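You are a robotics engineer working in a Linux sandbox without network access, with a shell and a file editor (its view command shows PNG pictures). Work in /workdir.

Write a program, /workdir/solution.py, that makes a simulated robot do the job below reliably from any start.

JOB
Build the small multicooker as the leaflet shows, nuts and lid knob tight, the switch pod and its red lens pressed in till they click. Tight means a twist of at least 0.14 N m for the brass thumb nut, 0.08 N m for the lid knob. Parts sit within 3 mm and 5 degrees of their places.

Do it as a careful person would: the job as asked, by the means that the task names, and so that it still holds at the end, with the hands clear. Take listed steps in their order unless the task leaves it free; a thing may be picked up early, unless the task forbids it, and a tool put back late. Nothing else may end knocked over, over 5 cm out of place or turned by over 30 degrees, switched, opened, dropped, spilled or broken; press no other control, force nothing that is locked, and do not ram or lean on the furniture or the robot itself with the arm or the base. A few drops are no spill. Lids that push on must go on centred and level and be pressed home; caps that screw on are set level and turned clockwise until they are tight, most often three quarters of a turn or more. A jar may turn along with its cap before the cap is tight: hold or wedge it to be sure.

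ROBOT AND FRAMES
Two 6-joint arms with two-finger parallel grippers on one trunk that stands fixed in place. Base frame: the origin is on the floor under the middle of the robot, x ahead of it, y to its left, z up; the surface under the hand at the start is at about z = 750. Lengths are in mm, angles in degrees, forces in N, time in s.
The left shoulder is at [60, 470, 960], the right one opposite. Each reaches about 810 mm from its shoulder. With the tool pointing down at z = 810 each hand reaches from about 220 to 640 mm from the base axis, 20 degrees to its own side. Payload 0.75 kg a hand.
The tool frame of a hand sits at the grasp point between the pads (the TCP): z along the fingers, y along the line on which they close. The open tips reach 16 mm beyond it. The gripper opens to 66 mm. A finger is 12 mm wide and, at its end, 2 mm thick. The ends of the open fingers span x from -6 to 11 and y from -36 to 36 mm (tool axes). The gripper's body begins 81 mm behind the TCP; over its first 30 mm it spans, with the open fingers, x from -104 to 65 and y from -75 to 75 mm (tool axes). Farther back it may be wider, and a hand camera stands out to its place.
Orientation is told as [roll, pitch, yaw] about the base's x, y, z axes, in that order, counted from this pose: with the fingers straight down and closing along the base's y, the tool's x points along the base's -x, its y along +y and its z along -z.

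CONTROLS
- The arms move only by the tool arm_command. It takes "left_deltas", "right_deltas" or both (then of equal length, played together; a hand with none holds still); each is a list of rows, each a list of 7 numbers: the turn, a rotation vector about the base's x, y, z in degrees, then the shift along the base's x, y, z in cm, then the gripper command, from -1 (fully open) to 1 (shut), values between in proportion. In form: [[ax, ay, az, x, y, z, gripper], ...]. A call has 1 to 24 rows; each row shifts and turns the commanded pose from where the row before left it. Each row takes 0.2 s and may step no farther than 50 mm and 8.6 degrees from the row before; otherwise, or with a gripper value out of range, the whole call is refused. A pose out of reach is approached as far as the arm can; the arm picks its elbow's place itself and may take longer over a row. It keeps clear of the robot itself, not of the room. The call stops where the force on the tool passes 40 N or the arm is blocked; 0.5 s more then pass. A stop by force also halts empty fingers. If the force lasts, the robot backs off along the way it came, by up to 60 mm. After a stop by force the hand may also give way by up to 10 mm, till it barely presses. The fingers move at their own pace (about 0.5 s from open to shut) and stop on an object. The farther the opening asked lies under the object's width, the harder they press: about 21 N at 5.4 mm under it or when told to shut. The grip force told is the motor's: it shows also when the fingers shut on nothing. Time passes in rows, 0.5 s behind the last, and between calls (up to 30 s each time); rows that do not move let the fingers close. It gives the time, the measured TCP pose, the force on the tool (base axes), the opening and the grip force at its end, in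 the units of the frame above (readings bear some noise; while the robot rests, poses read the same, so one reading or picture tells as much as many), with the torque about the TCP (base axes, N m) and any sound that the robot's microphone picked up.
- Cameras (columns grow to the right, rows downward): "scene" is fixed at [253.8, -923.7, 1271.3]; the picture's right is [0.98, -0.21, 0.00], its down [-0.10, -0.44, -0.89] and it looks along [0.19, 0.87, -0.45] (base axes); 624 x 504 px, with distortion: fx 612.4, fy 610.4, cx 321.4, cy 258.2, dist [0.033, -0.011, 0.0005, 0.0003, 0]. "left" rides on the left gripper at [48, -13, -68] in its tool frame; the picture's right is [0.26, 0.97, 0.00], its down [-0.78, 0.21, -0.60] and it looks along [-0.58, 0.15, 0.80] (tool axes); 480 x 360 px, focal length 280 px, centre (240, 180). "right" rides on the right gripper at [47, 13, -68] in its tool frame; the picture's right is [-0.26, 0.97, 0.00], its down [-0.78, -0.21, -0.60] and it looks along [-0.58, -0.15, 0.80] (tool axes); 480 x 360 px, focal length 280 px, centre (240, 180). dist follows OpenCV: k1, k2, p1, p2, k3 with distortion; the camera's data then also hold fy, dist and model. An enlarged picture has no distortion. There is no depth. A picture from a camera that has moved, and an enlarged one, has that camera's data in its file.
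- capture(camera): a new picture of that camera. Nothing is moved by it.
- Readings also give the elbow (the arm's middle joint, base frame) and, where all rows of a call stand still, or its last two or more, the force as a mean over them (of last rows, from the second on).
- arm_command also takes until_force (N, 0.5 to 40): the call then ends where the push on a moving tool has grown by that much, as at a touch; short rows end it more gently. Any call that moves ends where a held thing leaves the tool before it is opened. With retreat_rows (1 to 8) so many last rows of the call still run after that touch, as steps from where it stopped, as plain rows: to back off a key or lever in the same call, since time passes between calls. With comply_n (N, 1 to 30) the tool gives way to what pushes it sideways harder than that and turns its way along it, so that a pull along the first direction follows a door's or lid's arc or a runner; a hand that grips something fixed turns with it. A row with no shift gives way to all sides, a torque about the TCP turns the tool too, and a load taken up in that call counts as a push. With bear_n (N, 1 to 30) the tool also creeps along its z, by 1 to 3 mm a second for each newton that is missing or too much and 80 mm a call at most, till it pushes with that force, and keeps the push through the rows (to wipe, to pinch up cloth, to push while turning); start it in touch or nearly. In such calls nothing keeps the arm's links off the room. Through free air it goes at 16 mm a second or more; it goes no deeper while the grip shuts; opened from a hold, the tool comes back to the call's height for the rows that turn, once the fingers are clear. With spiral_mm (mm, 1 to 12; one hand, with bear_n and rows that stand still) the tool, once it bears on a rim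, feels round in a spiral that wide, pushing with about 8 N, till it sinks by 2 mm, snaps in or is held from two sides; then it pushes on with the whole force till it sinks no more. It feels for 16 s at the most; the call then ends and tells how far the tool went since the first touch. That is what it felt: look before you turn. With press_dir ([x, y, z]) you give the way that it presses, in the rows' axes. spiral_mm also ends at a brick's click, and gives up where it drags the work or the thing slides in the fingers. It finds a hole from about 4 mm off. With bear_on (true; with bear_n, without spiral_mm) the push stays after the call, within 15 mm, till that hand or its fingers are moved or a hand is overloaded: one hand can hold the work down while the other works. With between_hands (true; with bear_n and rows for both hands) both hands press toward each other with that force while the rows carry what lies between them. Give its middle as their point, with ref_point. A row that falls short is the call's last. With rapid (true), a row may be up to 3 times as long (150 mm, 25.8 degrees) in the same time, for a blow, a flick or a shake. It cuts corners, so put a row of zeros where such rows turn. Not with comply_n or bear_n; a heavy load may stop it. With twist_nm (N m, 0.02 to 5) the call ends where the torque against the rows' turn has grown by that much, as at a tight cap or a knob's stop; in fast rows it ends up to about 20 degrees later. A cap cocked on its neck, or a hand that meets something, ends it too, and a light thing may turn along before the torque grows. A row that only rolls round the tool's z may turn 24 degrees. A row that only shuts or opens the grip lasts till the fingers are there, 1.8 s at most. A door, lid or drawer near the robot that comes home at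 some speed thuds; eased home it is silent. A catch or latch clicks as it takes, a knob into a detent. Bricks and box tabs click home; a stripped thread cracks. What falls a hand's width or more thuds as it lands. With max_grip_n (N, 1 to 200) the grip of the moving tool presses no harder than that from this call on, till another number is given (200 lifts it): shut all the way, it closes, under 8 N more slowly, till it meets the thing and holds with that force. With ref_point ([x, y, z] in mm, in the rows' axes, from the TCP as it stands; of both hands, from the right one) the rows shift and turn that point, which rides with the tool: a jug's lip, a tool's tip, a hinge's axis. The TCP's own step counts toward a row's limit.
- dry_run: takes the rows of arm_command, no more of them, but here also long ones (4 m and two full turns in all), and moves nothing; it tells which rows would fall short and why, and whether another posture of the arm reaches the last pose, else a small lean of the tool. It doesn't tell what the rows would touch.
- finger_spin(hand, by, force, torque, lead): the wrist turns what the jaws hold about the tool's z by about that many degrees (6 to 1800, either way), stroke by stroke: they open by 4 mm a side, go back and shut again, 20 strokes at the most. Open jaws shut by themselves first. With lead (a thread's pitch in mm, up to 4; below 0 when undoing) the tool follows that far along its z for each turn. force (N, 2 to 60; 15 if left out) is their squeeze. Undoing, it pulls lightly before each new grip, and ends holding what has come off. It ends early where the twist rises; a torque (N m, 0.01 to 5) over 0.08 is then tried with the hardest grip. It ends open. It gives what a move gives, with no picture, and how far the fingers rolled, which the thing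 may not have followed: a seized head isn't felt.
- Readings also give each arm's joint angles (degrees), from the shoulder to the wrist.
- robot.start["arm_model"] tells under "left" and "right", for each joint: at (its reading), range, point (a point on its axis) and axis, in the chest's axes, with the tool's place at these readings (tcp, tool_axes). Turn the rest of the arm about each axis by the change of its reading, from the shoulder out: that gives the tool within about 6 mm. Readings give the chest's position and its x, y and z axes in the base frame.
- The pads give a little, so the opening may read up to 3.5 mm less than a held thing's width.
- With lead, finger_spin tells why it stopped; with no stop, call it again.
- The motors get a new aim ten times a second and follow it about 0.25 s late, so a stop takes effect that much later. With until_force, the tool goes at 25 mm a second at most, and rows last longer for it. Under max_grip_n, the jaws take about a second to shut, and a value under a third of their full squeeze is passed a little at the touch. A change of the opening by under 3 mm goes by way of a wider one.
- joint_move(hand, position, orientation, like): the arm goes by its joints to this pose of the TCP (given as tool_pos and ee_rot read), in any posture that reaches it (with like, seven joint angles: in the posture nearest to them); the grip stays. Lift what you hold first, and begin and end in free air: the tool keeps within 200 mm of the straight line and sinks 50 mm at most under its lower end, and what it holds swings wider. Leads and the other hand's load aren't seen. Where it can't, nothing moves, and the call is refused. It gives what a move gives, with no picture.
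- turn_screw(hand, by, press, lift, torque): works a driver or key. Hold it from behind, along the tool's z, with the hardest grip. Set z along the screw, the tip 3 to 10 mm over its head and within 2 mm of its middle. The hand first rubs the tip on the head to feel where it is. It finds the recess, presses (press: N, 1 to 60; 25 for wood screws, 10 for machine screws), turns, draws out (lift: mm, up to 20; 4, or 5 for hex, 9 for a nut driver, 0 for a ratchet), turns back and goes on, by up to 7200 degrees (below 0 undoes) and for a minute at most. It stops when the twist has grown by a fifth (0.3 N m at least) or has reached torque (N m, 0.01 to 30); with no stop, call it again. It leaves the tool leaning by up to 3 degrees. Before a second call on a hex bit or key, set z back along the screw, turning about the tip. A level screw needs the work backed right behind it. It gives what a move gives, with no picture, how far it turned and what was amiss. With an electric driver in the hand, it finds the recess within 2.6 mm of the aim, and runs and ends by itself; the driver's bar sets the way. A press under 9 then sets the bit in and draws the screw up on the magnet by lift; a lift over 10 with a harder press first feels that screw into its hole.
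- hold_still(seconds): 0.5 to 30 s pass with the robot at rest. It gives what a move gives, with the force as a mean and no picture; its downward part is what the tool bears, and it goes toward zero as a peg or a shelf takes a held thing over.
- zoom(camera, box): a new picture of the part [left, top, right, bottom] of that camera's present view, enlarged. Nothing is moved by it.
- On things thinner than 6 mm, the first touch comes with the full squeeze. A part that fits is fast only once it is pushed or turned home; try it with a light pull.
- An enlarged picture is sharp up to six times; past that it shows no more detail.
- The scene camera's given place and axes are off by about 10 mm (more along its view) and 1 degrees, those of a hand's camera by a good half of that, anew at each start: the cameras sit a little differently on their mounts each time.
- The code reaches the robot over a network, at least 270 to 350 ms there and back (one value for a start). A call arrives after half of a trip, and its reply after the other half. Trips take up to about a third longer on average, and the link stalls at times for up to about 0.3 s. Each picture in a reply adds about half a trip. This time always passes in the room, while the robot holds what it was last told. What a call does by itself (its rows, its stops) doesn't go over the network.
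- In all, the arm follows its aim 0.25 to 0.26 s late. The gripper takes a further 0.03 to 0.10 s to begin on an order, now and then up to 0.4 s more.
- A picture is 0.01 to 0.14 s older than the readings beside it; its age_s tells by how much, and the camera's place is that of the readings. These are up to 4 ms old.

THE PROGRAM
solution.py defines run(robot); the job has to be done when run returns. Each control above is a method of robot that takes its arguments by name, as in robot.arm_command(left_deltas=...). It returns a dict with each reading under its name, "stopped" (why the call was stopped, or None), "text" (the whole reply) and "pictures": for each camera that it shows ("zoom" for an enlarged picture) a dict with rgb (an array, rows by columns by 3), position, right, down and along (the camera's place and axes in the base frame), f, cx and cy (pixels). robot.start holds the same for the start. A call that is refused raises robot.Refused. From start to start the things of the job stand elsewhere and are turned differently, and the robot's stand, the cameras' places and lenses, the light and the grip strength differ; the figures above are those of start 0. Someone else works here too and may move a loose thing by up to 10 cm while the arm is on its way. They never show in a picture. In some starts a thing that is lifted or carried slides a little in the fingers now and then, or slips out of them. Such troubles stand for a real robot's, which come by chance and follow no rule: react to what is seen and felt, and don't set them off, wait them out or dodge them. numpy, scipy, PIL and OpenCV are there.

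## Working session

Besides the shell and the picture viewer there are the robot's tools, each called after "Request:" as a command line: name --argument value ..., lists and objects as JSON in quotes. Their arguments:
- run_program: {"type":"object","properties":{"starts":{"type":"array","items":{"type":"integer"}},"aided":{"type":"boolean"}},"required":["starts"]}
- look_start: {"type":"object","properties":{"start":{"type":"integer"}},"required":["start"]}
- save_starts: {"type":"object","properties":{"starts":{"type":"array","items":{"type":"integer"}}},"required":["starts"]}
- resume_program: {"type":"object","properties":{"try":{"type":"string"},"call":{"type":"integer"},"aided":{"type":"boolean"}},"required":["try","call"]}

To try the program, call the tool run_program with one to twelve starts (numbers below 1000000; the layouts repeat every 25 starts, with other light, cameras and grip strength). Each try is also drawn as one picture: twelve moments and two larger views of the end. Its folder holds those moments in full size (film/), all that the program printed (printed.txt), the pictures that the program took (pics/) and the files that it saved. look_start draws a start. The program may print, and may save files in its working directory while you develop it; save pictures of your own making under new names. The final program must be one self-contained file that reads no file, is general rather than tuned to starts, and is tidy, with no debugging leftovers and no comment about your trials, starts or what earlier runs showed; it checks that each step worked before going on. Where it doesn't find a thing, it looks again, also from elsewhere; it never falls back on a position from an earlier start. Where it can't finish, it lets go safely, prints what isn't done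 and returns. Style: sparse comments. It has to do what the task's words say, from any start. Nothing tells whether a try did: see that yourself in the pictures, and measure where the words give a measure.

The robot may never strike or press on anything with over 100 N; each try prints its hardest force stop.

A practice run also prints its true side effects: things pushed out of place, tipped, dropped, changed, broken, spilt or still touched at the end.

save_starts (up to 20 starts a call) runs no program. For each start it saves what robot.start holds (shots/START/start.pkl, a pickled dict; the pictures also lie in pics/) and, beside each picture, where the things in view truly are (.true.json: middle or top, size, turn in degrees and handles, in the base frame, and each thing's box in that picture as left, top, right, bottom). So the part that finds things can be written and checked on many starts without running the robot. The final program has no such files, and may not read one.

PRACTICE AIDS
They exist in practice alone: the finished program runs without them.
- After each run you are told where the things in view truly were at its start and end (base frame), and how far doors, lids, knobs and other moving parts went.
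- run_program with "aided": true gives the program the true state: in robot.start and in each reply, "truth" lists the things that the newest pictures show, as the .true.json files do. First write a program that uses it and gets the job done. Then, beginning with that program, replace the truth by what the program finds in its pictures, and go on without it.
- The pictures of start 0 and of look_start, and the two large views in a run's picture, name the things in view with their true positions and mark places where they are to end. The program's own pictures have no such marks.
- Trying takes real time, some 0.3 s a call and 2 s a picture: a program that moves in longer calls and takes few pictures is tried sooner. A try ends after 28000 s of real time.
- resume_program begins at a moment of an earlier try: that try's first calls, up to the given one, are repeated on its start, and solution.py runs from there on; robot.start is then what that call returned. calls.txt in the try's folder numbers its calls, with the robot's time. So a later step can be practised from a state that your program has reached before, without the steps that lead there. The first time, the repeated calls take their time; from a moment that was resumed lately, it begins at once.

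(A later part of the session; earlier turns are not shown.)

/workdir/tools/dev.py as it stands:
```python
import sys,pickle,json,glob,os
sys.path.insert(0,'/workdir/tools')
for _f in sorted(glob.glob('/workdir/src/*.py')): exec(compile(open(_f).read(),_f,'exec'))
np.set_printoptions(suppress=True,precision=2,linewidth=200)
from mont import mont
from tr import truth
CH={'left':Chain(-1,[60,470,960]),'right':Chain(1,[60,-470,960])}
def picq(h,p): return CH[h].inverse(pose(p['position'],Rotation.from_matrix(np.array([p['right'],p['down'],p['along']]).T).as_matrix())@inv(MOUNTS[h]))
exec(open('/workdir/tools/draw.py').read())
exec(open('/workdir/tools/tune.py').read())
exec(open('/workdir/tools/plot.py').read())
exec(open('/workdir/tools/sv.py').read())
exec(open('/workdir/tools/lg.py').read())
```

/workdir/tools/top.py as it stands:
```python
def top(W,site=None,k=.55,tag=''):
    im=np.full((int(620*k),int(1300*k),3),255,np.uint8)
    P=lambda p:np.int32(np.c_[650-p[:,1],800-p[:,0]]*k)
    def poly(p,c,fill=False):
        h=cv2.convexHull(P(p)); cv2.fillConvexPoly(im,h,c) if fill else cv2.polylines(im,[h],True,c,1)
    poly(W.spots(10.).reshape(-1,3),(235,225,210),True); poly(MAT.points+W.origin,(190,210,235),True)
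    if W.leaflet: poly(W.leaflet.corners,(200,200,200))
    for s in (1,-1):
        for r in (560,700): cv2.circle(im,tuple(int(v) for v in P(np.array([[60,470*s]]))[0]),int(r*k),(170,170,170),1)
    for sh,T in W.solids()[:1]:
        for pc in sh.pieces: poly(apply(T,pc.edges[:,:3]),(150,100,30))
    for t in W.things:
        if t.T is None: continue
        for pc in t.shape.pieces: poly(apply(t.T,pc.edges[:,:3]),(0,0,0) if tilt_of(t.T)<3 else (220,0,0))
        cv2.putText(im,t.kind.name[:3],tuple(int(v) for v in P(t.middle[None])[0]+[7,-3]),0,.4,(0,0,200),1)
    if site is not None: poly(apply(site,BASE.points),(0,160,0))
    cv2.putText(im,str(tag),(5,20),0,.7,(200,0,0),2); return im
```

```bash
cd /workdir && cat src/e_rig.py tools/dbg.py
```

```text
# ---------------------------------------------------------------- the arms

PLAY = np.array([0.26, 0.73, 0.48, 0.12, 0.1, 0.33])
SAG = np.array([0, 0.17, 0.115, 0, 0, 0])
NOISE = np.array([0.12, 0.2, 0.3, 0.35, 0.5, 0.4])
FULL_OPEN = 66.0
# Balls on the tool that the robot keeps out of the corner (x, z) of its own stand.
GUARD = np.array([(x, side * y, z, radius) for side in (1, -1) for x, y, z, radius in (
    (3, 35, 4, 22), (0, 38, -46, 40), (0, 56, -88, 34), (51, 13, -79, 23), (-98, 11, -111, 26))], float)
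STAND_CORNER = np.array([173.0, 833.0])


class Hand:
    """One arm. Poses given to it and told by it are true ones, not readings.

    `aim` is where the joints would come to rest but for their friction, which acts like play.
    """

    def __init__(self, rig, name):
        self.rig, self.name = rig, name
        self.chain = rig.cal.chains[name]
        self.read(rig.robot.start)
        self.aim, self.lessons = self.q, 0
        self.drift = np.eye(4)
        self.width = FULL_OPEN
        self.held = self.hold = self.taken = self.grip = None

    def read(self, reply):
        roll, pitch, yaw = reply[self.name + "_ee_rot"]
        told = pose(reply[self.name + "_tool_pos"], rot(2, yaw) @ rot(1, pitch) @ rot(0, roll) @ rot(1, 180))
        angles = np.delete(reply[self.name + "_joint angles"], 2)
        T, trust = self.chain.forward(angles), np.array([1, 1, 1, 0.1, 0.1, 0.1])
        J = self.chain.jacobian(angles, T[:3, 3])[0]
        self.q = angles + np.linalg.solve(J.T * trust @ J + np.eye(6), J.T * trust @ gap(T, told))
        self.opening = reply[self.name + "_opening"]
        self.squeeze = reply[self.name + "_grasp_force"]
        self.spin, self.twist = self.chain.side * self.q[5], -T[:3, 2] @ reply[self.name + "_wrist_torque"]

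    def tool_at(self, q):
        return self.drift @ self.chain.forward(q + self.rig.cal.joint_errors(self.name, q.reshape(-1, 6)[-1]))

    @property
    def tool(self):
        return self.tool_at(self.q)

    @property
    def camera(self):
        return self.tool @ self.rig.cal.mount(self.name)

    @property
    def gripping(self):
        return self.opening > max(self.grip.width - 6, 0.4 * self.grip.width)

    def readings_for(self, T):
        """The joint readings at which the tool truly has the poses T."""
        q = self.chain.inverse(inv(self.drift) @ T)
        return q - self.rig.cal.joint_errors(self.name, q.reshape(-1, 6)[-1])

    def clears_stand(self, q):
        balls = apply(self.chain.forward(q), GUARD[:, :3])
        return np.all(norm(np.maximum(balls[..., ::2] - STAND_CORNER, 0)) > GUARD[:, 3], -1)

    def allows(self, q, T):
        """Whether the arm can take the readings q, which are those of the poses T."""
        within = np.array(np.all((q > JOINT_LOW + 0.5) & (q < JOINT_HIGH - 0.5), -1))
        near = within & np.all(T[..., ::2, 3] < STAND_CORNER + 150, -1)
        within[near] = self.clears_stand(q[near])
        return within

    def reaches(self, T):
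        return self.allows(self.readings_for(T), T)

    def track(self, goal, start=None, step=45.0, straight=False):
        """Joint readings, one for each row, from `start` to the true pose `goal`."""
        q0 = self.q if start is None else start
        share = np.linspace(0, 1, 25)[:, None]
        if straight:
            origin = self.tool_at(q0)
            whole = gap(origin, goal) * share
            turns = Rotation.from_rotvec(whole[:, :3], degrees=True).as_matrix()
            way = self.readings_for(pose(origin[:3, 3] + whole[:, 3:], turns @ origin[:3, :3]))
            way += (1 - share) * (q0 - way[0])
        else:
            way = q0 + share * (self.readings_for(goal) - q0)
        poses = self.chain.forward(way)
        turns = Rotation.from_matrix(poses[1:, :3, :3] @ np.swapaxes(poses[:-1, :3, :3], 1, 2)).magnitude()
        cost = np.maximum(norm(np.diff(poses[:, :3, 3], axis=0)) / step, np.degrees(turns) / min(7.2, 1 + step / 3))
        cost = np.r_[0, np.cumsum(cost + 1e-6)]
        marks = np.linspace(0, cost[-1], int(np.ceil(cost[-1])) + 1)[1:]
        return np.stack([np.interp(marks, cost, way[:, j]) for j in range(6)], -1)

    def steadied(self, way, point):
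        """The way with those of the big joints at rest that would hardly turn; the others keep `point` on course."""
        still = np.r_[np.abs(way - self.q).max(0)[:3] < [0.13, 0.2, 0.12], [False] * 3]
        J = self.chain.jacobian(way[-1], point)[0] * np.array([0.8, 0.8, 0.8, 1, 1, 0.6])[:, None]
        skipped = (way - self.q) * still
        return way - skipped + skipped @ (np.linalg.pinv(J * ~still) @ J).T

    def command(self, aim):
        return self.chain.forward(aim - SAG * self.chain.jacobian(aim, EZ)[1])

    def rows_for(self, way):
        """Rows that lead the joints along `way`, each joint's play being taken up as it turns."""
        aim, at, rows = self.aim, self.q, []
        last = self.command(aim)
        for q in way:
            moved = np.abs(q - at) > 0.03
            aim, at = np.where(moved, q + PLAY * np.sign(q - at), aim), np.where(moved, q, at)
            step = gap(last, self.command(aim))
            parts = int(max(norm(step[:3]) / 8.5, norm(step[3:]) / 49.5)) + 1
            rows += [self.row(step / parts)] * parts
            last = nudged(last, step)
        return rows, aim, at

    def row(self, step=np.zeros(6)):
        return [float(v) for v in (*step[:3], *step[3:] / 10, 1 - 2 * self.width / FULL_OPEN)]


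class Rig:
    """The robot: moves the hands and takes pictures."""

    def __init__(self, robot):
        self.robot = robot
        model = robot.start["arm_model"]
        chest = np.round(robot.start["chest position"])
        self.cal = Calibration({name: Chain(side, chest + model[name]["point"][1])
                                for name, side in (("left", -1), ("right", 1))})
        self.hands = [Hand(self, name) for name in ("left", "right")]
        self.snapped, self.pops = False, 0

    def take(self, reply):
        self.snapped |= "snap" in str(reply.get("heard"))
        self.pops += "pop" in str(reply.get("heard"))
        for hand in self.hands:
            if hand.name + "_tool_pos" in reply:
                hand.read(reply)
        return reply

    def send(self, rows, **options):
        """Plays the rows of each hand; returns why that was cut short, or None."""
        count = max(len(r) for r in rows.values())
        rows = {hand: r + [hand.row()] * (count - len(r)) for hand, r in rows.items()}
        for first in range(0, count, 24):
            reply = self.take(self.robot.arm_command(**{hand.name + "_deltas": r[first:first + 24] for hand, r in rows.items()},
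                                                     **options))
            short = np.array(re.findall(r"short by ([\d.]+) mm and ([\d.]+) deg", reply["text"]), float).reshape(-1, 2)
            if reply["stopped"] or np.any(short > [4, 2]):
                for hand in rows:
                    hand.aim, hand.lessons = hand.q, 0
                return reply["stopped"] or "a pose is out of reach"
        return None

    def follow(self, ways, rest=1, touching=False, **options):
        """Leads each hand along its joint readings; unless it may be touching something, learns from where it ends."""
        plans = {hand: hand.rows_for(way) for hand, way in ways.items()}
        stopped = self.send({hand: plan[0] + [hand.row()] * rest for hand, plan in plans.items()}, **options)
        for hand, (_, aim, at) in plans.items():
            if not stopped:
                hand.lessons += not touching
                gain, miss = max(0.25, 1 / (hand.lessons + 0.3)), np.clip(hand.q - at, -1.5, 1.5)
                lesson = gain * miss + 0.8 * (1 - gain) * (miss - np.clip(miss, -NOISE, NOISE))
                hand.aim = aim if touching else aim + lesson * (np.abs(aim - hand.aim) > 0.01)
        return stopped

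    def line(self, hand, goal, step=12.0, point=None, **options):
        way = hand.track(goal, step=step, straight=True)
        return self.follow({hand: hand.steadied(way, apply(goal, 12 * EZ) if point is None else point)}, **options)

    def roll(self, hand, to, pace, **options):
        """Turns the last joint alone, clockwise toward greater angles."""
        by = to - hand.chain.side * hand.aim[5]
        count = int(abs(by) / pace) + 1
        stopped = self.send({hand: [hand.row(np.r_[hand.command(hand.aim)[:3, 2] * by / count, 0, 0, 0])] * count}, **options)
        if not stopped:
            hand.aim = np.r_[(hand.aim if hand.held else hand.q)[:5], hand.chain.side * to]
        return stopped

    def bear_down(self, hand, by):
        """Aims the tool `by` mm lower with the shoulder alone; the other joints' friction keeps it from pushing sideways."""
        lift = max(hand.aim[1], hand.q[1] + PLAY[1]) + np.degrees(by / norm((hand.tool[:3, 3] - hand.chain.shoulder)[:2]))
        last, hand.aim = hand.command(hand.aim), np.r_[hand.aim[0], lift, hand.aim[2:]]
        return self.send({hand: [hand.row(gap(last, hand.command(hand.aim))), hand.row()]})

    def set_fingers(self, hand, width, slack=False):
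        """Sets the opening; with `slack`, first takes all strain out of the arm."""
        rows = []
        if slack:
            rows, hand.aim = [hand.row(gap(hand.command(hand.aim), hand.command(hand.q)))], hand.q
        hand.width = float(np.clip(width, 0, FULL_OPEN))
        self.send({hand: rows + [hand.row()]})
        if hand.opening < hand.width - 3 or (hand.opening > hand.width + 3 and hand.squeeze < 10):
            self.send({hand: [hand.row()] * 3})

    def shoot(self, hand, box=None):
        if box is None:
            return self.take(self.robot.capture(camera=hand.name))["pictures"][hand.name]
        return self.take(self.robot.zoom(camera=hand.name, box=[float(v) for v in box]))["pictures"]["zoom"]

    def locate(self, hand, picture, learn=True):
        """Corrects the hand's pose by the grid in the picture; tells whether that could be done."""
        camera = self.cal.locate(hand.name, hand.q, picture, learn)
        if camera is not None:
            hand.drift = camera @ inv(self.cal.camera(hand.name, hand.q)[0])
        return camera is not None
import pickle as _pk, time as _tm, base64 as _b64, traceback as _tb
class Quit(BaseException): pass
def quit_(): raise Quit()
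LOG=[]; NOW=[0]; CALL=[0]; STOP=99; RESUME=None
np.set_printoptions(suppress=True,precision=1,linewidth=200)
_out=open('trace.txt','w')
def say(*a): print('%4d'%CALL[0],*a,file=_out,flush=True)
_print=print
def print(*a,**k):
    _print(*a,**k)
    if 'file' not in k: say('##',*a)
class Counting:
    def __init__(s,r): s._r=r; s.start=r.start; s.Refused=r.Refused
    def __getattr__(s,n):
        def f(**k):
            CALL[0]+=1; r=getattr(s._r,n)(**k); s.last=r; NOW[0]=r.get('time_s',NOW[0])
            if r.get('stopped'): say('STOPPED',n,r['stopped'])
            snd=[l for l in r['text'].split('\n') if any(w in l.lower() for w in ('sound','heard','click','thud','crack'))]
            if snd: say('SOUND',repr(r.get('heard')))
            return r
        return f
def state(job):
    W=job.world
    return dict(call=CALL[0],x=job.rig.cal.x,P=job.rig.cal.P,hands=[((h.aim,h.lessons),h.drift,h.width,job.white[h],W.things.index(h.held) if h.held else None,h.hold,(h.grip.T,h.grip.width) if h.grip else None) for h in job.hands],origin=W.origin,things=[(t.T,t.built) for t in W.things],leaflet=W.leaflet.corners if W.leaflet else None,site=job.site,kept=job.kept,done=job.done,lens={n:{k:(v if k!='rgb' else v.shape) for k,v in p.items()} for n,p in job.rig.robot.start['pictures'].items()},model=job.rig.robot.start['arm_model'])
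def restore(job,S):
    job.rig.cal.x,job.rig.cal.P=S['x'],S['P']; W=job.world=World(S['origin']); W.leaflet=Block(PALE,S['leaflet']) if S['leaflet'] is not None else None
    for t,(T,b) in zip(W.things,S['things']): t.T,t.built,t.loose=T,b,b and t.kind.name in ('pot','lid','knob')
    for h,(aim,drift,width,white,held,hold,grip) in zip(job.hands,S['hands']):
        (h.aim,h.lessons),h.drift,h.width,job.white[h],h.hold=aim,drift,width,white,hold; h.taken=hold; h.held=None if held is None else W.things[held]; h.grip=Grip(*grip) if grip else None
    job.site,job.kept,job.done=S['site'],S['kept'],S['done']; CALL[0]=S['call']
def hook(cls,name,after=None,before=None):
    f=getattr(cls,name)
    def g(self,*a,**k):
        c=before(self,*a,**k) if before else None
        r=f(self,*a,**k)
        if after: after(self,r,c,*a,**k)
        return r
    setattr(cls,name,g)
def save(job,tag):
    _pk.dump(state(job),open('state_%d.pkl'%CALL[0],'wb')); say('=====',tag,'t=%.0f cpu=%.0f wall=%.0f'%(NOW[0],_tm.process_time(),_tm.time()-T0))
def _view(self,v,c,hand,picture,camera):
    v.call=CALL[0]; W=self.world
    LOG.append(dict(call=picture.get('call',CALL[0]),hand=hand.name,camera=camera,f=v.f,middle=v.middle,white=v.white,opening=hand.opening,tool=camera@inv(self.rig.cal.mount(hand.name)),held=W.things.index(hand.held) if hand.held else None,hold=hand.hold,q=hand.q,things=[t.T for t in W.things] if W else None))
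hook(Worker,'view_of',_view)
hook(Rig,'shoot',lambda s,r,c,*a,**k:r.update(call=CALL[0]))
hook(Worker,'travel',lambda s,r,c,h,G:say('travel',h.name,G[:3,3].round(),'err',gap(G,h.tool)))
hook(Worker,'settle',lambda s,r,c,h,*a,**k:say('  settle',r,CALL[0]-c),lambda *a,**k:CALL[0])
hook(Worker,'confirm',lambda s,r,c,t,h:say('confirm',t.kind.name,r,gap(c,t.T),'tilt %.0f'%tilt_of(t.T),'drift',gap(inv(h.drift)@h.tool,h.tool)),lambda s,t,h:t.T)
hook(Worker,'size_up',lambda s,r,c,h,*a:say('  size_up %.2f'%r.share,'len %d'%r.length,gap(inv(h.grip.T),h.hold),'open %.1f'%h.opening))
hook(Worker,'pick',lambda s,r,c,t,m:say('picked',r,'open %.1f of %.1f'%(m.hand.opening,m.grip.width)),lambda s,t,m:say('PICK',t.kind.name,m.hand.name,t.middle.round(),'tilt %.0f'%(180-tilt_of(t.T@m.grip.T)),'->','seat' if m.final else m.goal[:3,3].round(),'tilt %.0f'%(180-tilt_of(m.goal@m.grip.T))))
hook(Worker,'find',lambda s,r,c,ts,*a:say('found',[(t.kind.name,*t.middle.round().astype(int).tolist(),round(tilt_of(t.T))) for t in ts]))
hook(Job,'build',lambda s,r,c,st:say('built',st.name),lambda s,st:(save(s,st.name),s.done<STOP or quit_()))
hook(Job,'place_base',lambda s,r,c:say('site',s.site[:3,3],heading(s.site[:3,0]).round(1),'origin',s.world.origin),lambda s:save(s,'base'))
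_demand=demand
import sys as _sys
def _tr(fr,ev,arg):
    if ev=='call' and fr.f_code.co_name=='inspect':
        def loc(fr,ev,arg):
            L=fr.f_locals
            if 'off' in L and L['off'] is not LASTOFF[0]: LASTOFF[0]=L['off']; say('inspect %.2f/%.2f'%(L['seated'].share,L['fit'].share),gap(L['seat'],L['seated'].T)[2:],L['off'])
            return loc
        return loc
LASTOFF=[None]
_inspect=Job.inspect
def _insp(s,*a):
    _sys.settrace(_tr)
    try: return _inspect(s,*a)
    finally: _sys.settrace(None)
Job.inspect=_insp
hook(Job,'find_cooker',lambda s,r,c,*a:say('  cooker %.2f/%.2f'%(SNAPS[-3].share,SNAPS[-1].share),'len %d'%SNAPS[-1].length,gap(c,SNAPS[-3].T)[2:],gap(c,SNAPS[-1].T)[2:]),lambda s,*a:s.world.all('base')[0].T)
STRICT=99; SETBACKS=[0]
def _strict(s):
    SETBACKS[0]+=1
    if SETBACKS[0]>STRICT: raise Quit()
def _strict2(s):
    e=_sys.exc_info()[1]
    if isinstance(e,Quit): raise e
    if not isinstance(e,Setback): say(_tb.format_exc()[-1200:])
    _strict(s)
hook(Job,'regain',None,_strict2)
hook(Job,'line_up',lambda s,r,c,st,h,*a:say('lined up',gap(r,h.tool@h.hold)))
hook(Job,'wiggle',lambda s,r,c,h,seat,z,rad:say('  wiggle',rad,z,gap(seat,h.tool@h.hold)))
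_refine=refine; LAST=[None]
def refine(*a,**k):
    LAST[0]=_refine(*a,**k); return LAST[0]
hook(Job,'find_parent',lambda s,r,c,st,*a:say('  parent %.2f'%SNAPS[-1].share,'len %d'%SNAPS[-1].length,gap(c,r)),lambda s,st,*a:s.world.all(st.parent)[0].T@st.seat)
def _line(s,r,c,h,G,*a,**k):
    if k.get('touching'): say('  touch',gap(G,h.tool),'F',s.robot.last.get(h.name+'_contact_force'))
hook(Rig,'line',_line)
JL=[]
def _fb(s,ways,**k): return {h:(h.q,h.aim)+h.rows_for(w) for h,w in ways.items()}
def _fa(s,r,c,ways,**k):
    for h,w in ways.items(): JL.append(dict(call=CALL[0],hand=h.name,q0=c[h][0],aim0=c[h][1],rows=c[h][2],aim=c[h][3],at=c[h][4],way=w,q=h.q,learnt=h.aim,k=k,stopped=r,held=h.held is not None,t=NOW[0]))
hook(Rig,'follow',_fa,_fb)
_detect=detect
def detect(w,t,*a,**k):
    r=_detect(w,t,*a,**k)
    if r[0]<.45: say('  detect',t.kind.name,'%.2f'%r[0],None if r[1] is None else r[1][:3,3].round())
    return r
_search=search
def search(w,kind,views,spot,others,before=None):
    r=_search(w,kind,views,spot,others,before)
    if before is not None and r[1]: say('  search %.2f share %.2f'%(r[0],r[1].share))
    return r
def run(robot):
    global T0; T0=_tm.time()
    robot=Counting(robot)
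    if RESUME:
        S=_pk.loads(_b64.b64decode(RESUME)); robot.start=dict(robot.start,arm_model=S['model'],pictures={n:dict(p,rgb=np.zeros(p['rgb'],np.uint8)) for n,p in S['lens'].items()})
    job=Job(robot)
    if RESUME: restore(job,S)
    try: main(job)
    except Setback as e: print('Not done:',e)
    except Quit: pass
    except Exception: print(_tb.format_exc()[-900:])
    finally:
        _pk.dump(LOG,open('log.pkl','wb')); _pk.dump(JL,open('joints.pkl','wb'))
        if job.world: save(job,'end')
        _print('done',job.done,'calls',CALL[0],'t=%.0f cpu=%.0f wall=%.0f'%(NOW[0],_tm.process_time(),_tm.time()-T0))
def main(job):
    try: job.work()
    except Exception as e: print('Not done:',e); job.regain()
    job.insist(job.withdraw)
hook(Rig,'roll',lambda s,r,c,h,to,pace,**k:(pace<23 or k) and say('  roll %.0f->%.0f tw %.2f'%(c,h.spin,h.twist),'open',h.opening,'F',h.force),lambda s,h,*a,**k:h.spin)
hook(Job,'regrip',lambda s,r,c,w,spin,off:say('regrip %.2f'%LAST[0].share,'h %.1f'%(w.left/360),'z %.1f'%(LAST[0].T[2,3]-c[2,3]),'moved',gap(c,s.seat(w.step))[3:5],'in hand',w.hand.hold[:3,3],w.hand.opening,'t %.0f'%NOW[0]),lambda s,w,*a:s.seat(w.step))
_snap=snap; SNAPS=[]
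def snap(*a,**k):
    SNAPS.append(_snap(*a,**k)); return SNAPS[-1]
hook(Job,'off_axis',lambda s,r,c,t:say('  off axis',t.kind.name,r[:2]))
_hunt=hunt
def hunt(*a,**k):
    SNAPS.append(_hunt(*a,**k)); return SNAPS[-1]
```

```bash
cd /workdir && cat src/f_parts.py; cat tools/why.py
```

```text
# ---------------------------------------------------------------- the parts
# Each shape stands on z = 0 as it does in the cooker; the pod's side is toward -x.

POSTS = [rot(2, a)[:2, 0] * 66.0 for a in (0, 120, 240)]


def mirrored(points):
    return [(x, side * y, z) for x, y, z in points for side in (1, -1)]


BASE = Shape(
    Turned(GREEN, [(77.0, 3.9), (86.0, 3.9, 1), (86.0, 19.9, 1), (78.8, 19.9), (78.8, 25.9), (77.0, 25.9)]),
    Turned(STEEL, [(0, 0), (60, 0), (60, 3.9), (77.0, 3.9), (77.0, 20.0), (15.5, 20.0), (15.5, 25.0), (13.6, 25.0), (13.6, 20.0), (0, 20.0)]),
    *[Turned(STEEL, [(0, 20.0), (3, 20.0), (3, 45.8), (1.8, 47.0), (0, 47.0)], at) for at in POSTS],
    *walls(GREEN, (-125.6, -90.4), (-28.6, 28.6), (11.1, 21.1), 1.9),
    box(GREEN, (-128.2, -80), (-31.2, 31.2), (4.7, 11.1)),
    Block(GREEN, mirrored([(x, y, z) for x in (-86.5, -78.9) for y, z in ((14.8, 18.9), (14.8, 22.9), (12.0, 27.0))])))
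SPACER = Shape(Turned(PALE, [(4.6, 0), (7.95, 0), (7.95, 14), (4.6, 14), (3.6, 13), (3.6, 1)]))
SPRING = Shape(Turned(STEEL, [(9.7, 0), (11.9, 0), (11.9, 15.8), (9.7, 15.8)]))
PLATE = Shape(
    Turned(STEEL, [(19.3, 0), (50.0, 0, 2), (50.0, 14.0, 1), (19.3, 14.0, 0.8)]),
    *[Turned(STEEL, [(3.8, 0), (9.2, 0), (9.2, 5.0), (3.8, 5.0)], at) for at in POSTS],
    *[box(STEEL, (46, 61), (-7.7, 7.7), (0, 4.9), turn) for turn in (0, 120, 240)])
NUT = Shape(Turned(BRASS, [(4.3, 0), (9.1, 0), (9.85, 2.5), (9.85, 15.5), (9.1, 18), (4.3, 18), (3.3, 17.4), (3.3, 0.6)]))
THERMOSTAT = Shape(Turned(BRASS, [(0, 12.0), (16.0, 12.0), (16.0, 23.0, 1), (0, 23.0)]),
                   Turned(DARK, [(0, 0), (6.3, 0), (7.8, 1.5), (7.8, 12.0), (0, 12.0)]))
SHELL = Shape(
    Turned(PALE, [(81.4, 0), (85.0, 0), (85.0, 80.0), (81.4, 80.0)]),
    Turned(GREEN, [(74.6, 77.8), (81.5, 77.8), (81.5, 80.0), (85.25, 80.0), (85.25, 88), (74.6, 88)]),
    *walls(GREEN, (-21.8, 21.8), (86.0, 117.6), (30.8, 46.0), 2), box(GREEN, (-21.8, 21.8), (83, 117.9), (28.0, 30.8)),
    *walls(GREEN, (-31.7, 31.7), (-113.6, -90.1), (30.8, 46.0), 2), box(GREEN, (-31.7, 31.7), (-113.9, -83), (28.0, 30.8)))
POD = Shape(box(PALE, (-13.85, 13.85), (-24.9, 24.9), (0, 39.4)),
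            Turned(PALE, [(8.4, 39.4), (10.05, 39.4), (10.05, 45.9), (8.4, 45.9)]),
            box(GREEN, (-20.7, -13.85), (-11.9, 11.9), (17.2, 22.8)))
LENS = Shape(Turned(RED, [(0, 0), (6.95, 0, 0.7), (6.95, 14.0), (6.45, 16.7), (4.95, 18.95), (2.7, 20.45), (0, 21)]))
POT = Shape(Turned(DARK, [(0, 0), (34.0, 0), (43.0, 4), (50.2, 11), (56.8, 23), (64.5, 39), (69.9, 57), (71.4, 76.3), (68.4, 76.3),
                          (66.9, 57), (61.6, 40), (54, 24), (47.6, 13), (41, 6.6), (33, 3), (0, 3)]))
LID = Shape(Turned(STEEL, [(0, 0), (66.9, 0), (66.9, 7.0), (75.1, 7.0), (75.1, 9.0), (45.2, 18.0), (11.0, 21.2),
                           (11.0, 33.1), (3, 33.1), (3, 40), (2, 41), (0, 41)]))
KNOB = Shape(Turned(GREEN, [(3.3, 0), (11.0, 0), (11.0, 13.0), (16.7, 13.0), (16.7, 19.5), (15.05, 25), (0, 25), (0, 10), (3.3, 10)]))
CUP = Shape(*walls(STEEL, (-18, 18), (-12, 12), (2, 36), 2.0), box(STEEL, (-18, 18), (-12, 12), (0, 2)))
HOLDER = Shape(*walls(PINK, (-28, 28), (-8, 8), (2, 46), 2.0), box(PINK, (-28, 28), (-8, 8), (0, 2)))
PADDLE = Shape(*[Block(PALE, mirrored([(s * x, half, z) for s in (1, -1) for x, z in outline]), False) for half, outline in (
    (2.8, [(17, 0), (23.0, 8), (22.85, 46.2), (9.2, 67.9)]), (3.75, [(7.6, 65), (9.85, 126), (9.4, 130), (7.0, 132.9), (3.5, 134.4)]))])

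# The mat and what is fixed on it, about the place where the base is laid out.
MAT_LOW, MAT_HIGH = np.array([-175.5, -441.0]), np.array([183.5, 441.0])
MAT = Shape(box(BLUE, *zip(MAT_LOW, MAT_HIGH), (-12, 0)))
STAND = np.array([149.0, 0, 0])
FIXTURES = Shape(
    Turned(WOOD, [(10.0, 0), (15.0, 0), (15.0, 14.0), (10.0, 14.0)], (-73.0, 172.0)),
    *[Turned(WOOD, [(0, 0), (2.5, 0), (2.5, 12.0), (0, 12.0)], (-135.0, y)) for y in (142.0, 190.0, 238.0)],
    *walls(WOOD, (141.0, 159.0), (-28.0, 28.0), (0, 25.0), 4.0))


# ---------------------------------------------------------------- the hand, in the tool's frame

TIP = np.array([2.7, 0, 16.0])
BLADE = np.array([(-2.3, 0, 16), (7.7, 0, 16), (-2.3, 1.5, 16), (7.7, 1.5, 16), (17.2, 22, -30), (-18, 22, -30),
                  (22.3, 6.7, -55), (-26.5, 6.7, -55), (22.3, 27, -55), (-26.5, 27, -55)])
KNUCKLE = np.array([(x, y, z) for x, z in ((16, -33), (30, -42), (33, -58), (0, -58)) for y in (5, 28)], float)


def finger_corners(opening, grown=0.0, pieces=(BLADE, KNUCKLE)):
    return [(p + grown * np.sign(p - p[:4].mean(0) + EZ) + EY * opening / 2) * [1, side, 1]
            for p in pieces for side in (1, -1)]


OPEN_FINGERS = Shape(*[Block(DARK, corners, False) for corners in finger_corners(FULL_OPEN, pieces=[BLADE])])
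FINGER = Shape(*[Block(DARK, corners) for corners in finger_corners(0, 1.2)[::2]])


def finger_balls():
    balls = []
    for z in (15, 12, 8, 3, -4, -13, -25, -38, -52, -66):
        back = 16 - z
        radius = min(0.8 + 0.17 * back, 11)
        low, high = -2.3 - 0.34 * min(back, 70) + radius, 7.7 + 0.21 * back + 8 * (z < -30) - radius
        balls += [(x, s * (0.095 * back + radius), z, radius + 0.06 * back) for x in np.linspace(low, high, 3) for s in (1, -1)]
    return np.array(balls)


FINGER_BALLS = finger_balls()
BODY_BALLS = np.array(
    [(-2, y, -88, 30) for y in range(-56, 57, 28)] + [(51, y, -79, 19) for y in (-13, 13)]
    + [(30, 0, -88, 24), (-5, 0, -120, 40), (-3, 0, -160, 38), (0, 0, -200, 40)]
    + [(x, y, z, 22) for x, z in ((-98, -111), (-77, -121), (-52, -124)) for y in (-11, 11)], float)


def hand_balls(opening):
    """Balls (x, y, z, radius) that cover the hand with some room to spare."""
    return np.r_[FINGER_BALLS + np.sign(FINGER_BALLS) * [0, opening / 2, 0, 0], BODY_BALLS]


# ---------------------------------------------------------------- how parts rest and are held

SPARE = 9.0


class Grip:
    """The tool's pose in a part's frame, the width between the fingers there and what speaks against it."""

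    def __init__(self, T, width, cost=0.0):
        self.T, self.width, self.cost = T, width, cost
        self.opening = min(width + SPARE, FULL_OPEN)


LEANS = np.r_[np.arange(-90, 90.1, 7.5), 41, 49, 56]
ALL_ROUND = np.arange(-180, 180, 7.5)


def pinches(point, width, yaws=(0,), leans=LEANS, beyond=3.0, cost=0.0, frame=np.eye(3)):
    """Grips whose finger tips reach `beyond` the point."""
    return [Grip(pose(point - R @ (TIP - beyond * EZ), R), width, cost)
            for yaw in yaws for lean in leans for R in [frame @ tool_axes(yaw, lean)]]


def rim_pinches(radius, z, width, beyond, slope=0.0, around=360):
    """Grips across a rim, their tips sloping inward by `slope`."""
    return [grip for a in range(0, around, 15) for grip in pinches(
        rot(2, a) @ [radius, 0, z], width, (90, 270), np.arange(-45, 61, 7.5), beyond, frame=rot(2, a) @ rot(1, slope))]


def wall_pinches(*dimensions, marks=(), **options):
    """Grips on a thin wall, which sways in leaning fingers; one of the `marks` should lie under the hand's camera."""
    grips = rim_pinches(*dimensions, **options)
    for grip in grips:
        in_view = [abs(x - 22) < 38 and abs(y) < 50 for x, y, _ in apply(inv(grip.T), np.reshape(marks, (-1, 3)))]
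        grip.cost = (np.degrees(np.arcsin(grip.T[2, 0])) / 7.5) ** 2 + 5 * (len(marks) > 0 and not any(in_view))
    return grips


def screw_pinch(z, width):
    """The upright grip that has the part on the wrist's axis and the finger tips at this height."""
    return [Grip(pose([0, 0, z + TIP[2]], tool_axes(0)), width)]


def end_pinches(height):
    return pinches(EZ * height / 2, height, leans=(0,), cost=2.0, frame=rot(0, 90))


class Kind:
    """A sort of part: its shape, the ways in which it can rest, be held and be pressed home.

    In the poses `alike` it serves the same, in those of `looks` it looks the same: a nut takes its thread one way up only.
    It may stand awry by `sway` degrees, and be let go `drop` mm over the table.
    """

    def __init__(self, name, shape, turns, grips, rests=(), reversible=False, presses=()):
        self.name, self.shape, self.turns, self.reversible, self.presses = name, shape, turns, reversible, list(presses)
        self.round, self.middle = turns == 24, EZ * shape.centre
        self.over = pose(2 * self.middle, rot(0, 180))
        spins = pose((0, 0, 0), rot(2, np.arange(turns) * 360 / turns))
        self.looks = np.r_[spins, spins @ self.over] if reversible or name == "nut" else spins
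        self.alike = self.looks if reversible else spins
        self.rests = [np.eye(3)] + list(rests)
        self.sway, self.drop = (1.5, 5.0) if name == "paddle" else (0.4, 0.0)
        self.candidates = grips
        self.hull = shape.points[ConvexHull(shape.points).vertices]
        points = shape.points[::len(shape.points) // 200 + 1]
        self.balls = np.c_[points, np.full(len(points), np.clip(shape.radius / 15, 1, 6))]

    def grips(self):
        """Those grips which the open hand can take without touching the part."""
        def free(grip):
            balls = np.vstack([hand_balls(grip.opening) - [0, 0, back, 0] for back in (0, 10, 25)])
            return np.all(self.shape.distance(apply(grip.T, balls[:, :3]), 45) > balls[:, 3])
        return [grip for grip in self.candidates if free(grip)]

    def matched(self, T, like):
        """Of the poses that look the same as T, the one turned most like `like`."""
        Ts = T @ self.looks
        T = Ts[np.einsum("nij,ij->n", Ts[:, :3, :3], like[:3, :3]).argmax()]
        M = T[:3, :3].T @ like[:3, :3]
        return T @ pose(R=rot(2, self.round * np.degrees(np.arctan2(M[1, 0] - M[0, 1], M[0, 0] + M[1, 1]))))

    def headings(self, rest, step):
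        """The turns about the vertical that make it look different when it rests in this way."""
        if abs(rest[2, 2]) > 0.99:
            return np.zeros(1) if self.round else np.arange(0, 360 / self.turns, step)
        return np.arange(0, 180 if self.reversible else 360, step)


LYING, ON_EDGE, UPENDED = rot(0, 90), rot(1, 90), rot(0, 180)
QUARTERS = (0, 90, 180, 270)
KINDS = {kind.name: kind for kind in (
    Kind("base", BASE, 1, pinches([-108, 0, 15.6], 57.2, (0, 180), np.arange(-30, 46, 7.5), 1.5)),
    Kind("shell", SHELL, 1, wall_pinches(79.9, 82, 10.6, 14, -1.5, marks=mirrored([(0, 102, 46)]))),
    Kind("pot", POT, 24, wall_pinches(69.0, 70, 3.0, 4.5, 8.5, 15), [UPENDED]),
    Kind("lid", LID, 24, pinches([0, 0, 26.5], 22) + pinches([0, 0, 28.0], 22, cost=1)),
    Kind("plate", PLATE, 3, rim_pinches(34.6, 9, 30.7, 3.5, around=120)),
    Kind("paddle", PADDLE, 2, [grip for z, high in ((84, 0), (101, 1), (119, 2.5)) for yaws, width, skew in (
        ((0,), 8, 0), ((90,), 18, 0.5), ((79, 101), 19, 3), ((68, 112), 20, 6), ((58, 122), 20, 10))
        for grip in pinches([0, 0, z], width, yaws, beyond=6, cost=high + skew)]
        + pinches([0, 0, 84], 17, (90,), beyond=-0.8, cost=4) + pinches([0, 0, 105], 18, (90,), beyond=-0.8, cost=6), [LYING]),
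    Kind("holder", HOLDER, 2, pinches([0, 0, 38.0], 16, beyond=4) + pinches([0, 0, 36.0], 56, (90,), beyond=4)
         + pinches([0, 0, 25.0], 56, (90,), cost=1), [LYING, ON_EDGE, UPENDED]),
    Kind("pod", POD, 1, pinches([0, 0, 30.0], 50, (0, 180), beyond=5) + pinches([0, 0, 34.0], 28, (90, 270), beyond=5, cost=0.5)
         + pinches([0, 0, 34.0], 33, (70, 110, 250, 290), cost=8) + pinches([0, 0, 34.0], 55, (-18, 18, 162, 198), cost=8),
         [ON_EDGE.T, LYING, LYING.T, ON_EDGE], presses=pinches([0, 0, 39.4], 32 - SPARE, (0, 180), LEANS[8:17], 0)),
    Kind("cup", CUP, 2, pinches([0, 0, 28.0], 24, beyond=4) + pinches([0, 0, 28.0], 36, (90,), beyond=4)
         + pinches([0, 0, 20.0], 24, cost=1) + pinches([0, 0, 20.0], 36, (90,), cost=1), [LYING, ON_EDGE, UPENDED]),
    Kind("knob", KNOB, 24, screw_pinch(13.5, 33.6) + pinches([0, 0, 18.0], 33.6, leans=ALL_ROUND), [UPENDED, LYING, rot(0, 66)]),
    Kind("thermostat", THERMOSTAT, 24, pinches([0, 0, 19.0], 32, beyond=2.5)
         + pinches([0, 0, 17.5], 32, leans=ALL_ROUND, cost=1), [UPENDED, rot(0, 53), LYING]),
    Kind("nut", NUT, 24, screw_pinch(10.5, 19.6) + pinches([0, 0, 13.0], 19.6) + pinches([0, 0, 9.0], 19.6, leans=ALL_ROUND, cost=1)
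         + end_pinches(18), [LYING, UPENDED]),
    Kind("lens", LENS, 24, pinches([0, 0, 13.0], 14, beyond=2.5) + pinches([0, 0, 10.0], 14, leans=ALL_ROUND, cost=1),
         [LYING], presses=pinches([0, 0, 14.0], 1 - SPARE, leans=LEANS[8:17], beyond=-7)),
    Kind("spring", SPRING, 24, pinches([0, 0, 11.0], 23.6) + pinches([0, 0, 12.5], 23.6, beyond=2, cost=0.5)
         + end_pinches(16), [LYING], True),
    Kind("spacer", SPACER, 24, pinches([0, 0, 8.0], 16, beyond=2.5) + end_pinches(14), [LYING], True))}
COUNTS = {name: 3 if name in ("nut", "spacer") else 1 for name in KINDS}
import sys; ARGS=sys.argv[1:]; __name__='x'
exec(open('/workdir/tools/tele.py').read())
np.set_printoptions(precision=1)
def load(tag):
    j=Tele(int(tag.split('_')[0])); Ts,j.site,j.kept=pickle.load(open(f'/workdir/tmp/fail{tag}.pkl','rb'))
    for t,(T,b) in zip(j.world.things,Ts): t.T,t.built=T,b
    return j
def why(j,t,T=None):
    W=j.world; T=t.T if T is None else T; p=Planner(W,j.hands,t,j.kept,[]); print(t.kind.name,apply(T,t.kind.middle),'tilt %.0f'%tilt_of(T),'d',[round(norm((T[:3,3]-h.chain.shoulder)[:2])) for h in j.hands],'front',W.leaflet.low[0].round(),'cost',p.options(T)[0].min())
    out=[]; tools=T@t.kind.alike[:,None]@p.poses
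    for h in j.hands:
        ok=(strain(h,tools)<np.inf)&(tools[...,2,2]<.05)&(np.abs(tools[...,2,1])<.55)
        for a,g in zip(*np.nonzero(ok)):
            U=tools[a,g]; rooms=[W.room(arm_balls(h,P,p.balls[g]),[t]) for P in (U,hover(U,.25),hover(U,.6),hover(U),shifted(U,25*EZ))]; rooms=np.array(rooms); k=np.unravel_index(rooms.argmin(),rooms.shape)
            out.append((rooms.min(),h,U,g,k))
    for r,h,U,g,k in sorted(out,key=lambda o:-o[0])[:4]:
        P=(U,hover(U,.25),hover(U,.6),hover(U),shifted(U,25*EZ))[k[0]]; b=arm_balls(h,P,p.balls[g])[k[1]]
        d={'table':b[2]-TABLE_Z,'leaflet':W.leaflet.distance(b[None,:3])[0],'mat':MAT.distance(b[None,:3]-W.origin)[0],'fix':FIXTURES.distance(b[None,:3]-W.origin)[0],'body':max(b[0]-140,b[2]-860)}; d.update({u.kind.name:u.shape.distance(apply(inv(u.T),b[None,:3]))[0] for u in W.things if u is not t})
        print('   room %.1f'%r,h.name,'tilt %.0f'%(180-tilt_of(U)),'elbow %.0f'%h.readings_for(U)[2],'hover ok',h.reaches(hover(U)),'stage',k[0],'ball',np.r_[p.balls[g],np.zeros((6,4))][k[1]],min(d,key=d.get))
if ARGS:
  for a in ARGS:
    tag,name=a.split(':'); j=load(tag)
    for t in j.world.all(name):
        if not t.built: why(j,t)
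def dbg(tag,name,k=0):
    j=load(tag); t=[t for t in j.world.all(name) if not t.built][k]; st=STEPS[int(tag.split('_')[1])]; p=j.planner(t); g=shifted(j.seat(st),st.free*EZ)
    last=p.options(g,lift=st.entry-st.free+12)[0][0]
    print('--',tag,name,t.middle,'first',p.first[0].min(1),'last',last.min(1))
    if p.first[0].min()>60: why(j,t)
    if last.min()>60: why(j,t,g)
    lean=lambda c:sorted(set(int(round(np.degrees(np.arctan2(p.poses[g][0,2],-p.poses[g][2,2])))) for h,g in zip(*np.nonzero(c<np.inf))))
    print('  first leans',lean(p.first[0]),'\n  last',lean(last))
    for r in t.kind.rests:
        s=p.stages([r]); print('  rest',r[2].round(1),len(s),lean(np.min([x[2] for x in s],0)) if s else '')
    return j,t,p
```

```bash
cd /workdir && cat tools/tt.sh; cat tools/tele.py; timeout 500 python tools/why.py 7_0:spring 9_17:paddle
```

```text
#!/bin/bash
# tt.sh starts... : tele on two CPUs
cd /workdir; rm -f tmp/fail*; A=(); B=(); i=0
for k in "$@"; do if ((i++%2)); then B+=($k); else A+=($k); fi; done
OMP_NUM_THREADS=1 python tools/tele.py "${A[@]}" > tmp/t1.txt 2>&1 & OMP_NUM_THREADS=1 python tools/tele.py "${B[@]}" > tmp/t2.txt 2>&1; wait; cat tmp/t1.txt tmp/t2.txt
# tele.py starts... : plans the whole job with teleporting skills
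exec(open('/workdir/tools/dev.py').read())
import time
exec(open('/workdir/tools/worlds.py').read()); exec(open('/workdir/tools/top.py').read())
np.set_printoptions(precision=0)
class FakeRobot:
    def __init__(s,k): s.start=pickle.load(open(f'/workdir/shots/{k}/start.pkl','rb'))
class Tele(Job):
    def __init__(s,k,shift=(0,0)):
        super().__init__(FakeRobot(k%12)); s.rig.cal.x=pickle.load(open(f'/workdir/tmp/sv{k%12}.pkl','rb'))[1]; W=s.world=true_world(k) if k<12 else random_world(k); s.out=[]
        s.missing=[t.kind.name for t in W.things if t.T is None]
        W.things=[t for t in W.things if t.T is not None]; W.fence_leaflet()
        for h in s.hands: h.q=h.readings_for(parking(h))
        def follow(ways,**k):
            for h,w in ways.items(): h.q=w[-1]; h.opening=h.width if not h.held else h.grip.width
        s.rig.follow=follow
    def note(s,*a): s.out.append(' '.join(map(str,a)))
    def pick(s,t,m):
        h=m.hand; h.width=h.opening=m.grip.opening; s.travel(h,hover(t.T@m.grip.T)); h.q=h.readings_for(t.T@m.grip.T); h.grip=m.grip; h.held=t; h.hold=h.taken=inv(m.grip.T); h.opening=m.grip.width; h.width=0
        b=m.goal@m.grip.T
        s.note('%s:%s(t%.0f>%.0f e%.0f>%.0f%s)%s'%(t.kind.name,h.name[0],180-tilt_of(h.tool),180-tilt_of(b),h.q[2],h.readings_for(b)[2],' sk%.0f'%np.degrees(np.arcsin(abs(h.tool[2,1]))) if abs(h.tool[2,1])>.1 else '','' if m.final else '>%s'%m.goal[:2,3].round())); return True
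    def release(s,h):
        h.held.T=h.tool@h.hold; h.held=None; h.width=h.opening=h.grip.opening; h.q=h.readings_for(hover(h.tool))
    def lay(s,t,m):
        s.travel(m.hand,shifted(m.goal,14*EZ)@inv(m.hand.hold)); m.hand.q=m.hand.readings_for(m.goal@inv(m.hand.hold)); s.release(m.hand); t.T=shifted(m.goal,-t.kind.drop*EZ)
    def press(s,t):
        p=Planner(s.world,s.hands,t,[],s.world.things,t.kind.presses); h,g=p.cheapest(*p.first); h.width=h.opening=g.opening; s.travel(h,hover(t.T@g.T,.6)); s.note('press:%s(t%.0f>0 e%.0f>99)'%(h.name[0],180-tilt_of(t.T@g.T),h.q[2])); return True
    def confirm(s,*a): return True
    def insert(s,st,h): h.q=h.readings_for(h.held.kind.matched(s.seat(st),h.tool@h.hold)@inv(h.hold))
    def screw(s,w): r=np.array(s.roll_range(w.hand,w.tool)); r[1]-r[0]<300 and s.note('roll',r)
    def inspect(s,st,t,h): s.look_at(t.middle,130+t.shape.radius); t.T=s.seat(st); return True
    def regain(s):
        e=sys.exc_info()[1]; raise e
def sim(k,shift=(0,0)):
    j=Tele(k,shift); t0=time.time(); res='ok'
    for i,st in enumerate(STEPS):
        if not [t for t in j.world.all(st.name) if not t.built]: continue
        try: j.build(st); j.done+=1
        except Setback as e:
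            j.note('\n   FAIL',st.name,e,'\n'); res='FAIL'; cv2.imwrite(f'/workdir/tmp/fail{k}_{i}.png',top(j.world,j.site,tag='%d %s'%(k,str(e)[:40]))[...,::-1]); pickle.dump(([(t.T,t.built) for t in j.world.things],j.site,j.kept),open(f'/workdir/tmp/fail{k}_{i}.pkl','wb'))
            t=[t for t in j.world.all(st.name) if not t.built][0]; j.base.built=True; j.site=j.base.T; t.T=j.seat(st); t.built=True
            for h in j.hands: h.held=None; h.q=h.readings_for(parking(h))
    print('== start',k,res,'origin',j.world.origin[:2],'site',j.site[:2,3],round(heading(j.site[:3,0])),'missing',j.missing,'%.0fs'%(time.time()-t0)); print('  ',' '.join(j.out if 'v' in sys.argv else [o for o in j.out if o[0] in '\nr' or max(map(int,re.findall(r'[t>](\d+)[> ]',o)[:2]))>44 or min(map(int,re.search(r'e(\d+)>(\d+)',o).groups()))<36]),len(j.out),flush=True)
if __name__=='__main__':
    for k in sys.argv[1:]: k.isdigit() and sim(int(k))
spring [627.  -58.  769.9] tilt 0 d [775, 701] front 679.0 cost inf
   room -7.2 right tilt 45 elbow 59 hover ok True stage 1 ball [  0.8  24.8 -13.    7.5] paddle
   room -7.5 right tilt 45 elbow 59 hover ok True stage 1 ball [  0.8  24.8 -13.    7.5] paddle
   room -8.1 right tilt 49 elbow 63 hover ok False stage 1 ball [  0.8  24.8 -13.    7.5] paddle
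   room -8.2 right tilt 60 elbow 71 hover ok True stage 0 ball [ -8.5  28.  -25.   10.2] paddle
paddle [693.   29.  829.2] tilt 0 d [771, 806] front 753.0 cost 18.131086
   room 12.0 left tilt 68 elbow 42 hover ok True stage 0 ball [-4.9 20.6 -4.   5.4] fix
   room 12.0 left tilt 60 elbow 33 hover ok True stage 0 ball [-4.9 20.6 -4.   5.4] fix
   room 12.0 left tilt 60 elbow 38 hover ok False stage 0 ball [-4.9 20.6 -4.   5.4] fix
   room 12.0 left tilt 75 elbow 47 hover ok True stage 0 ball [-4.9 20.6 -4.   5.4] fix
```

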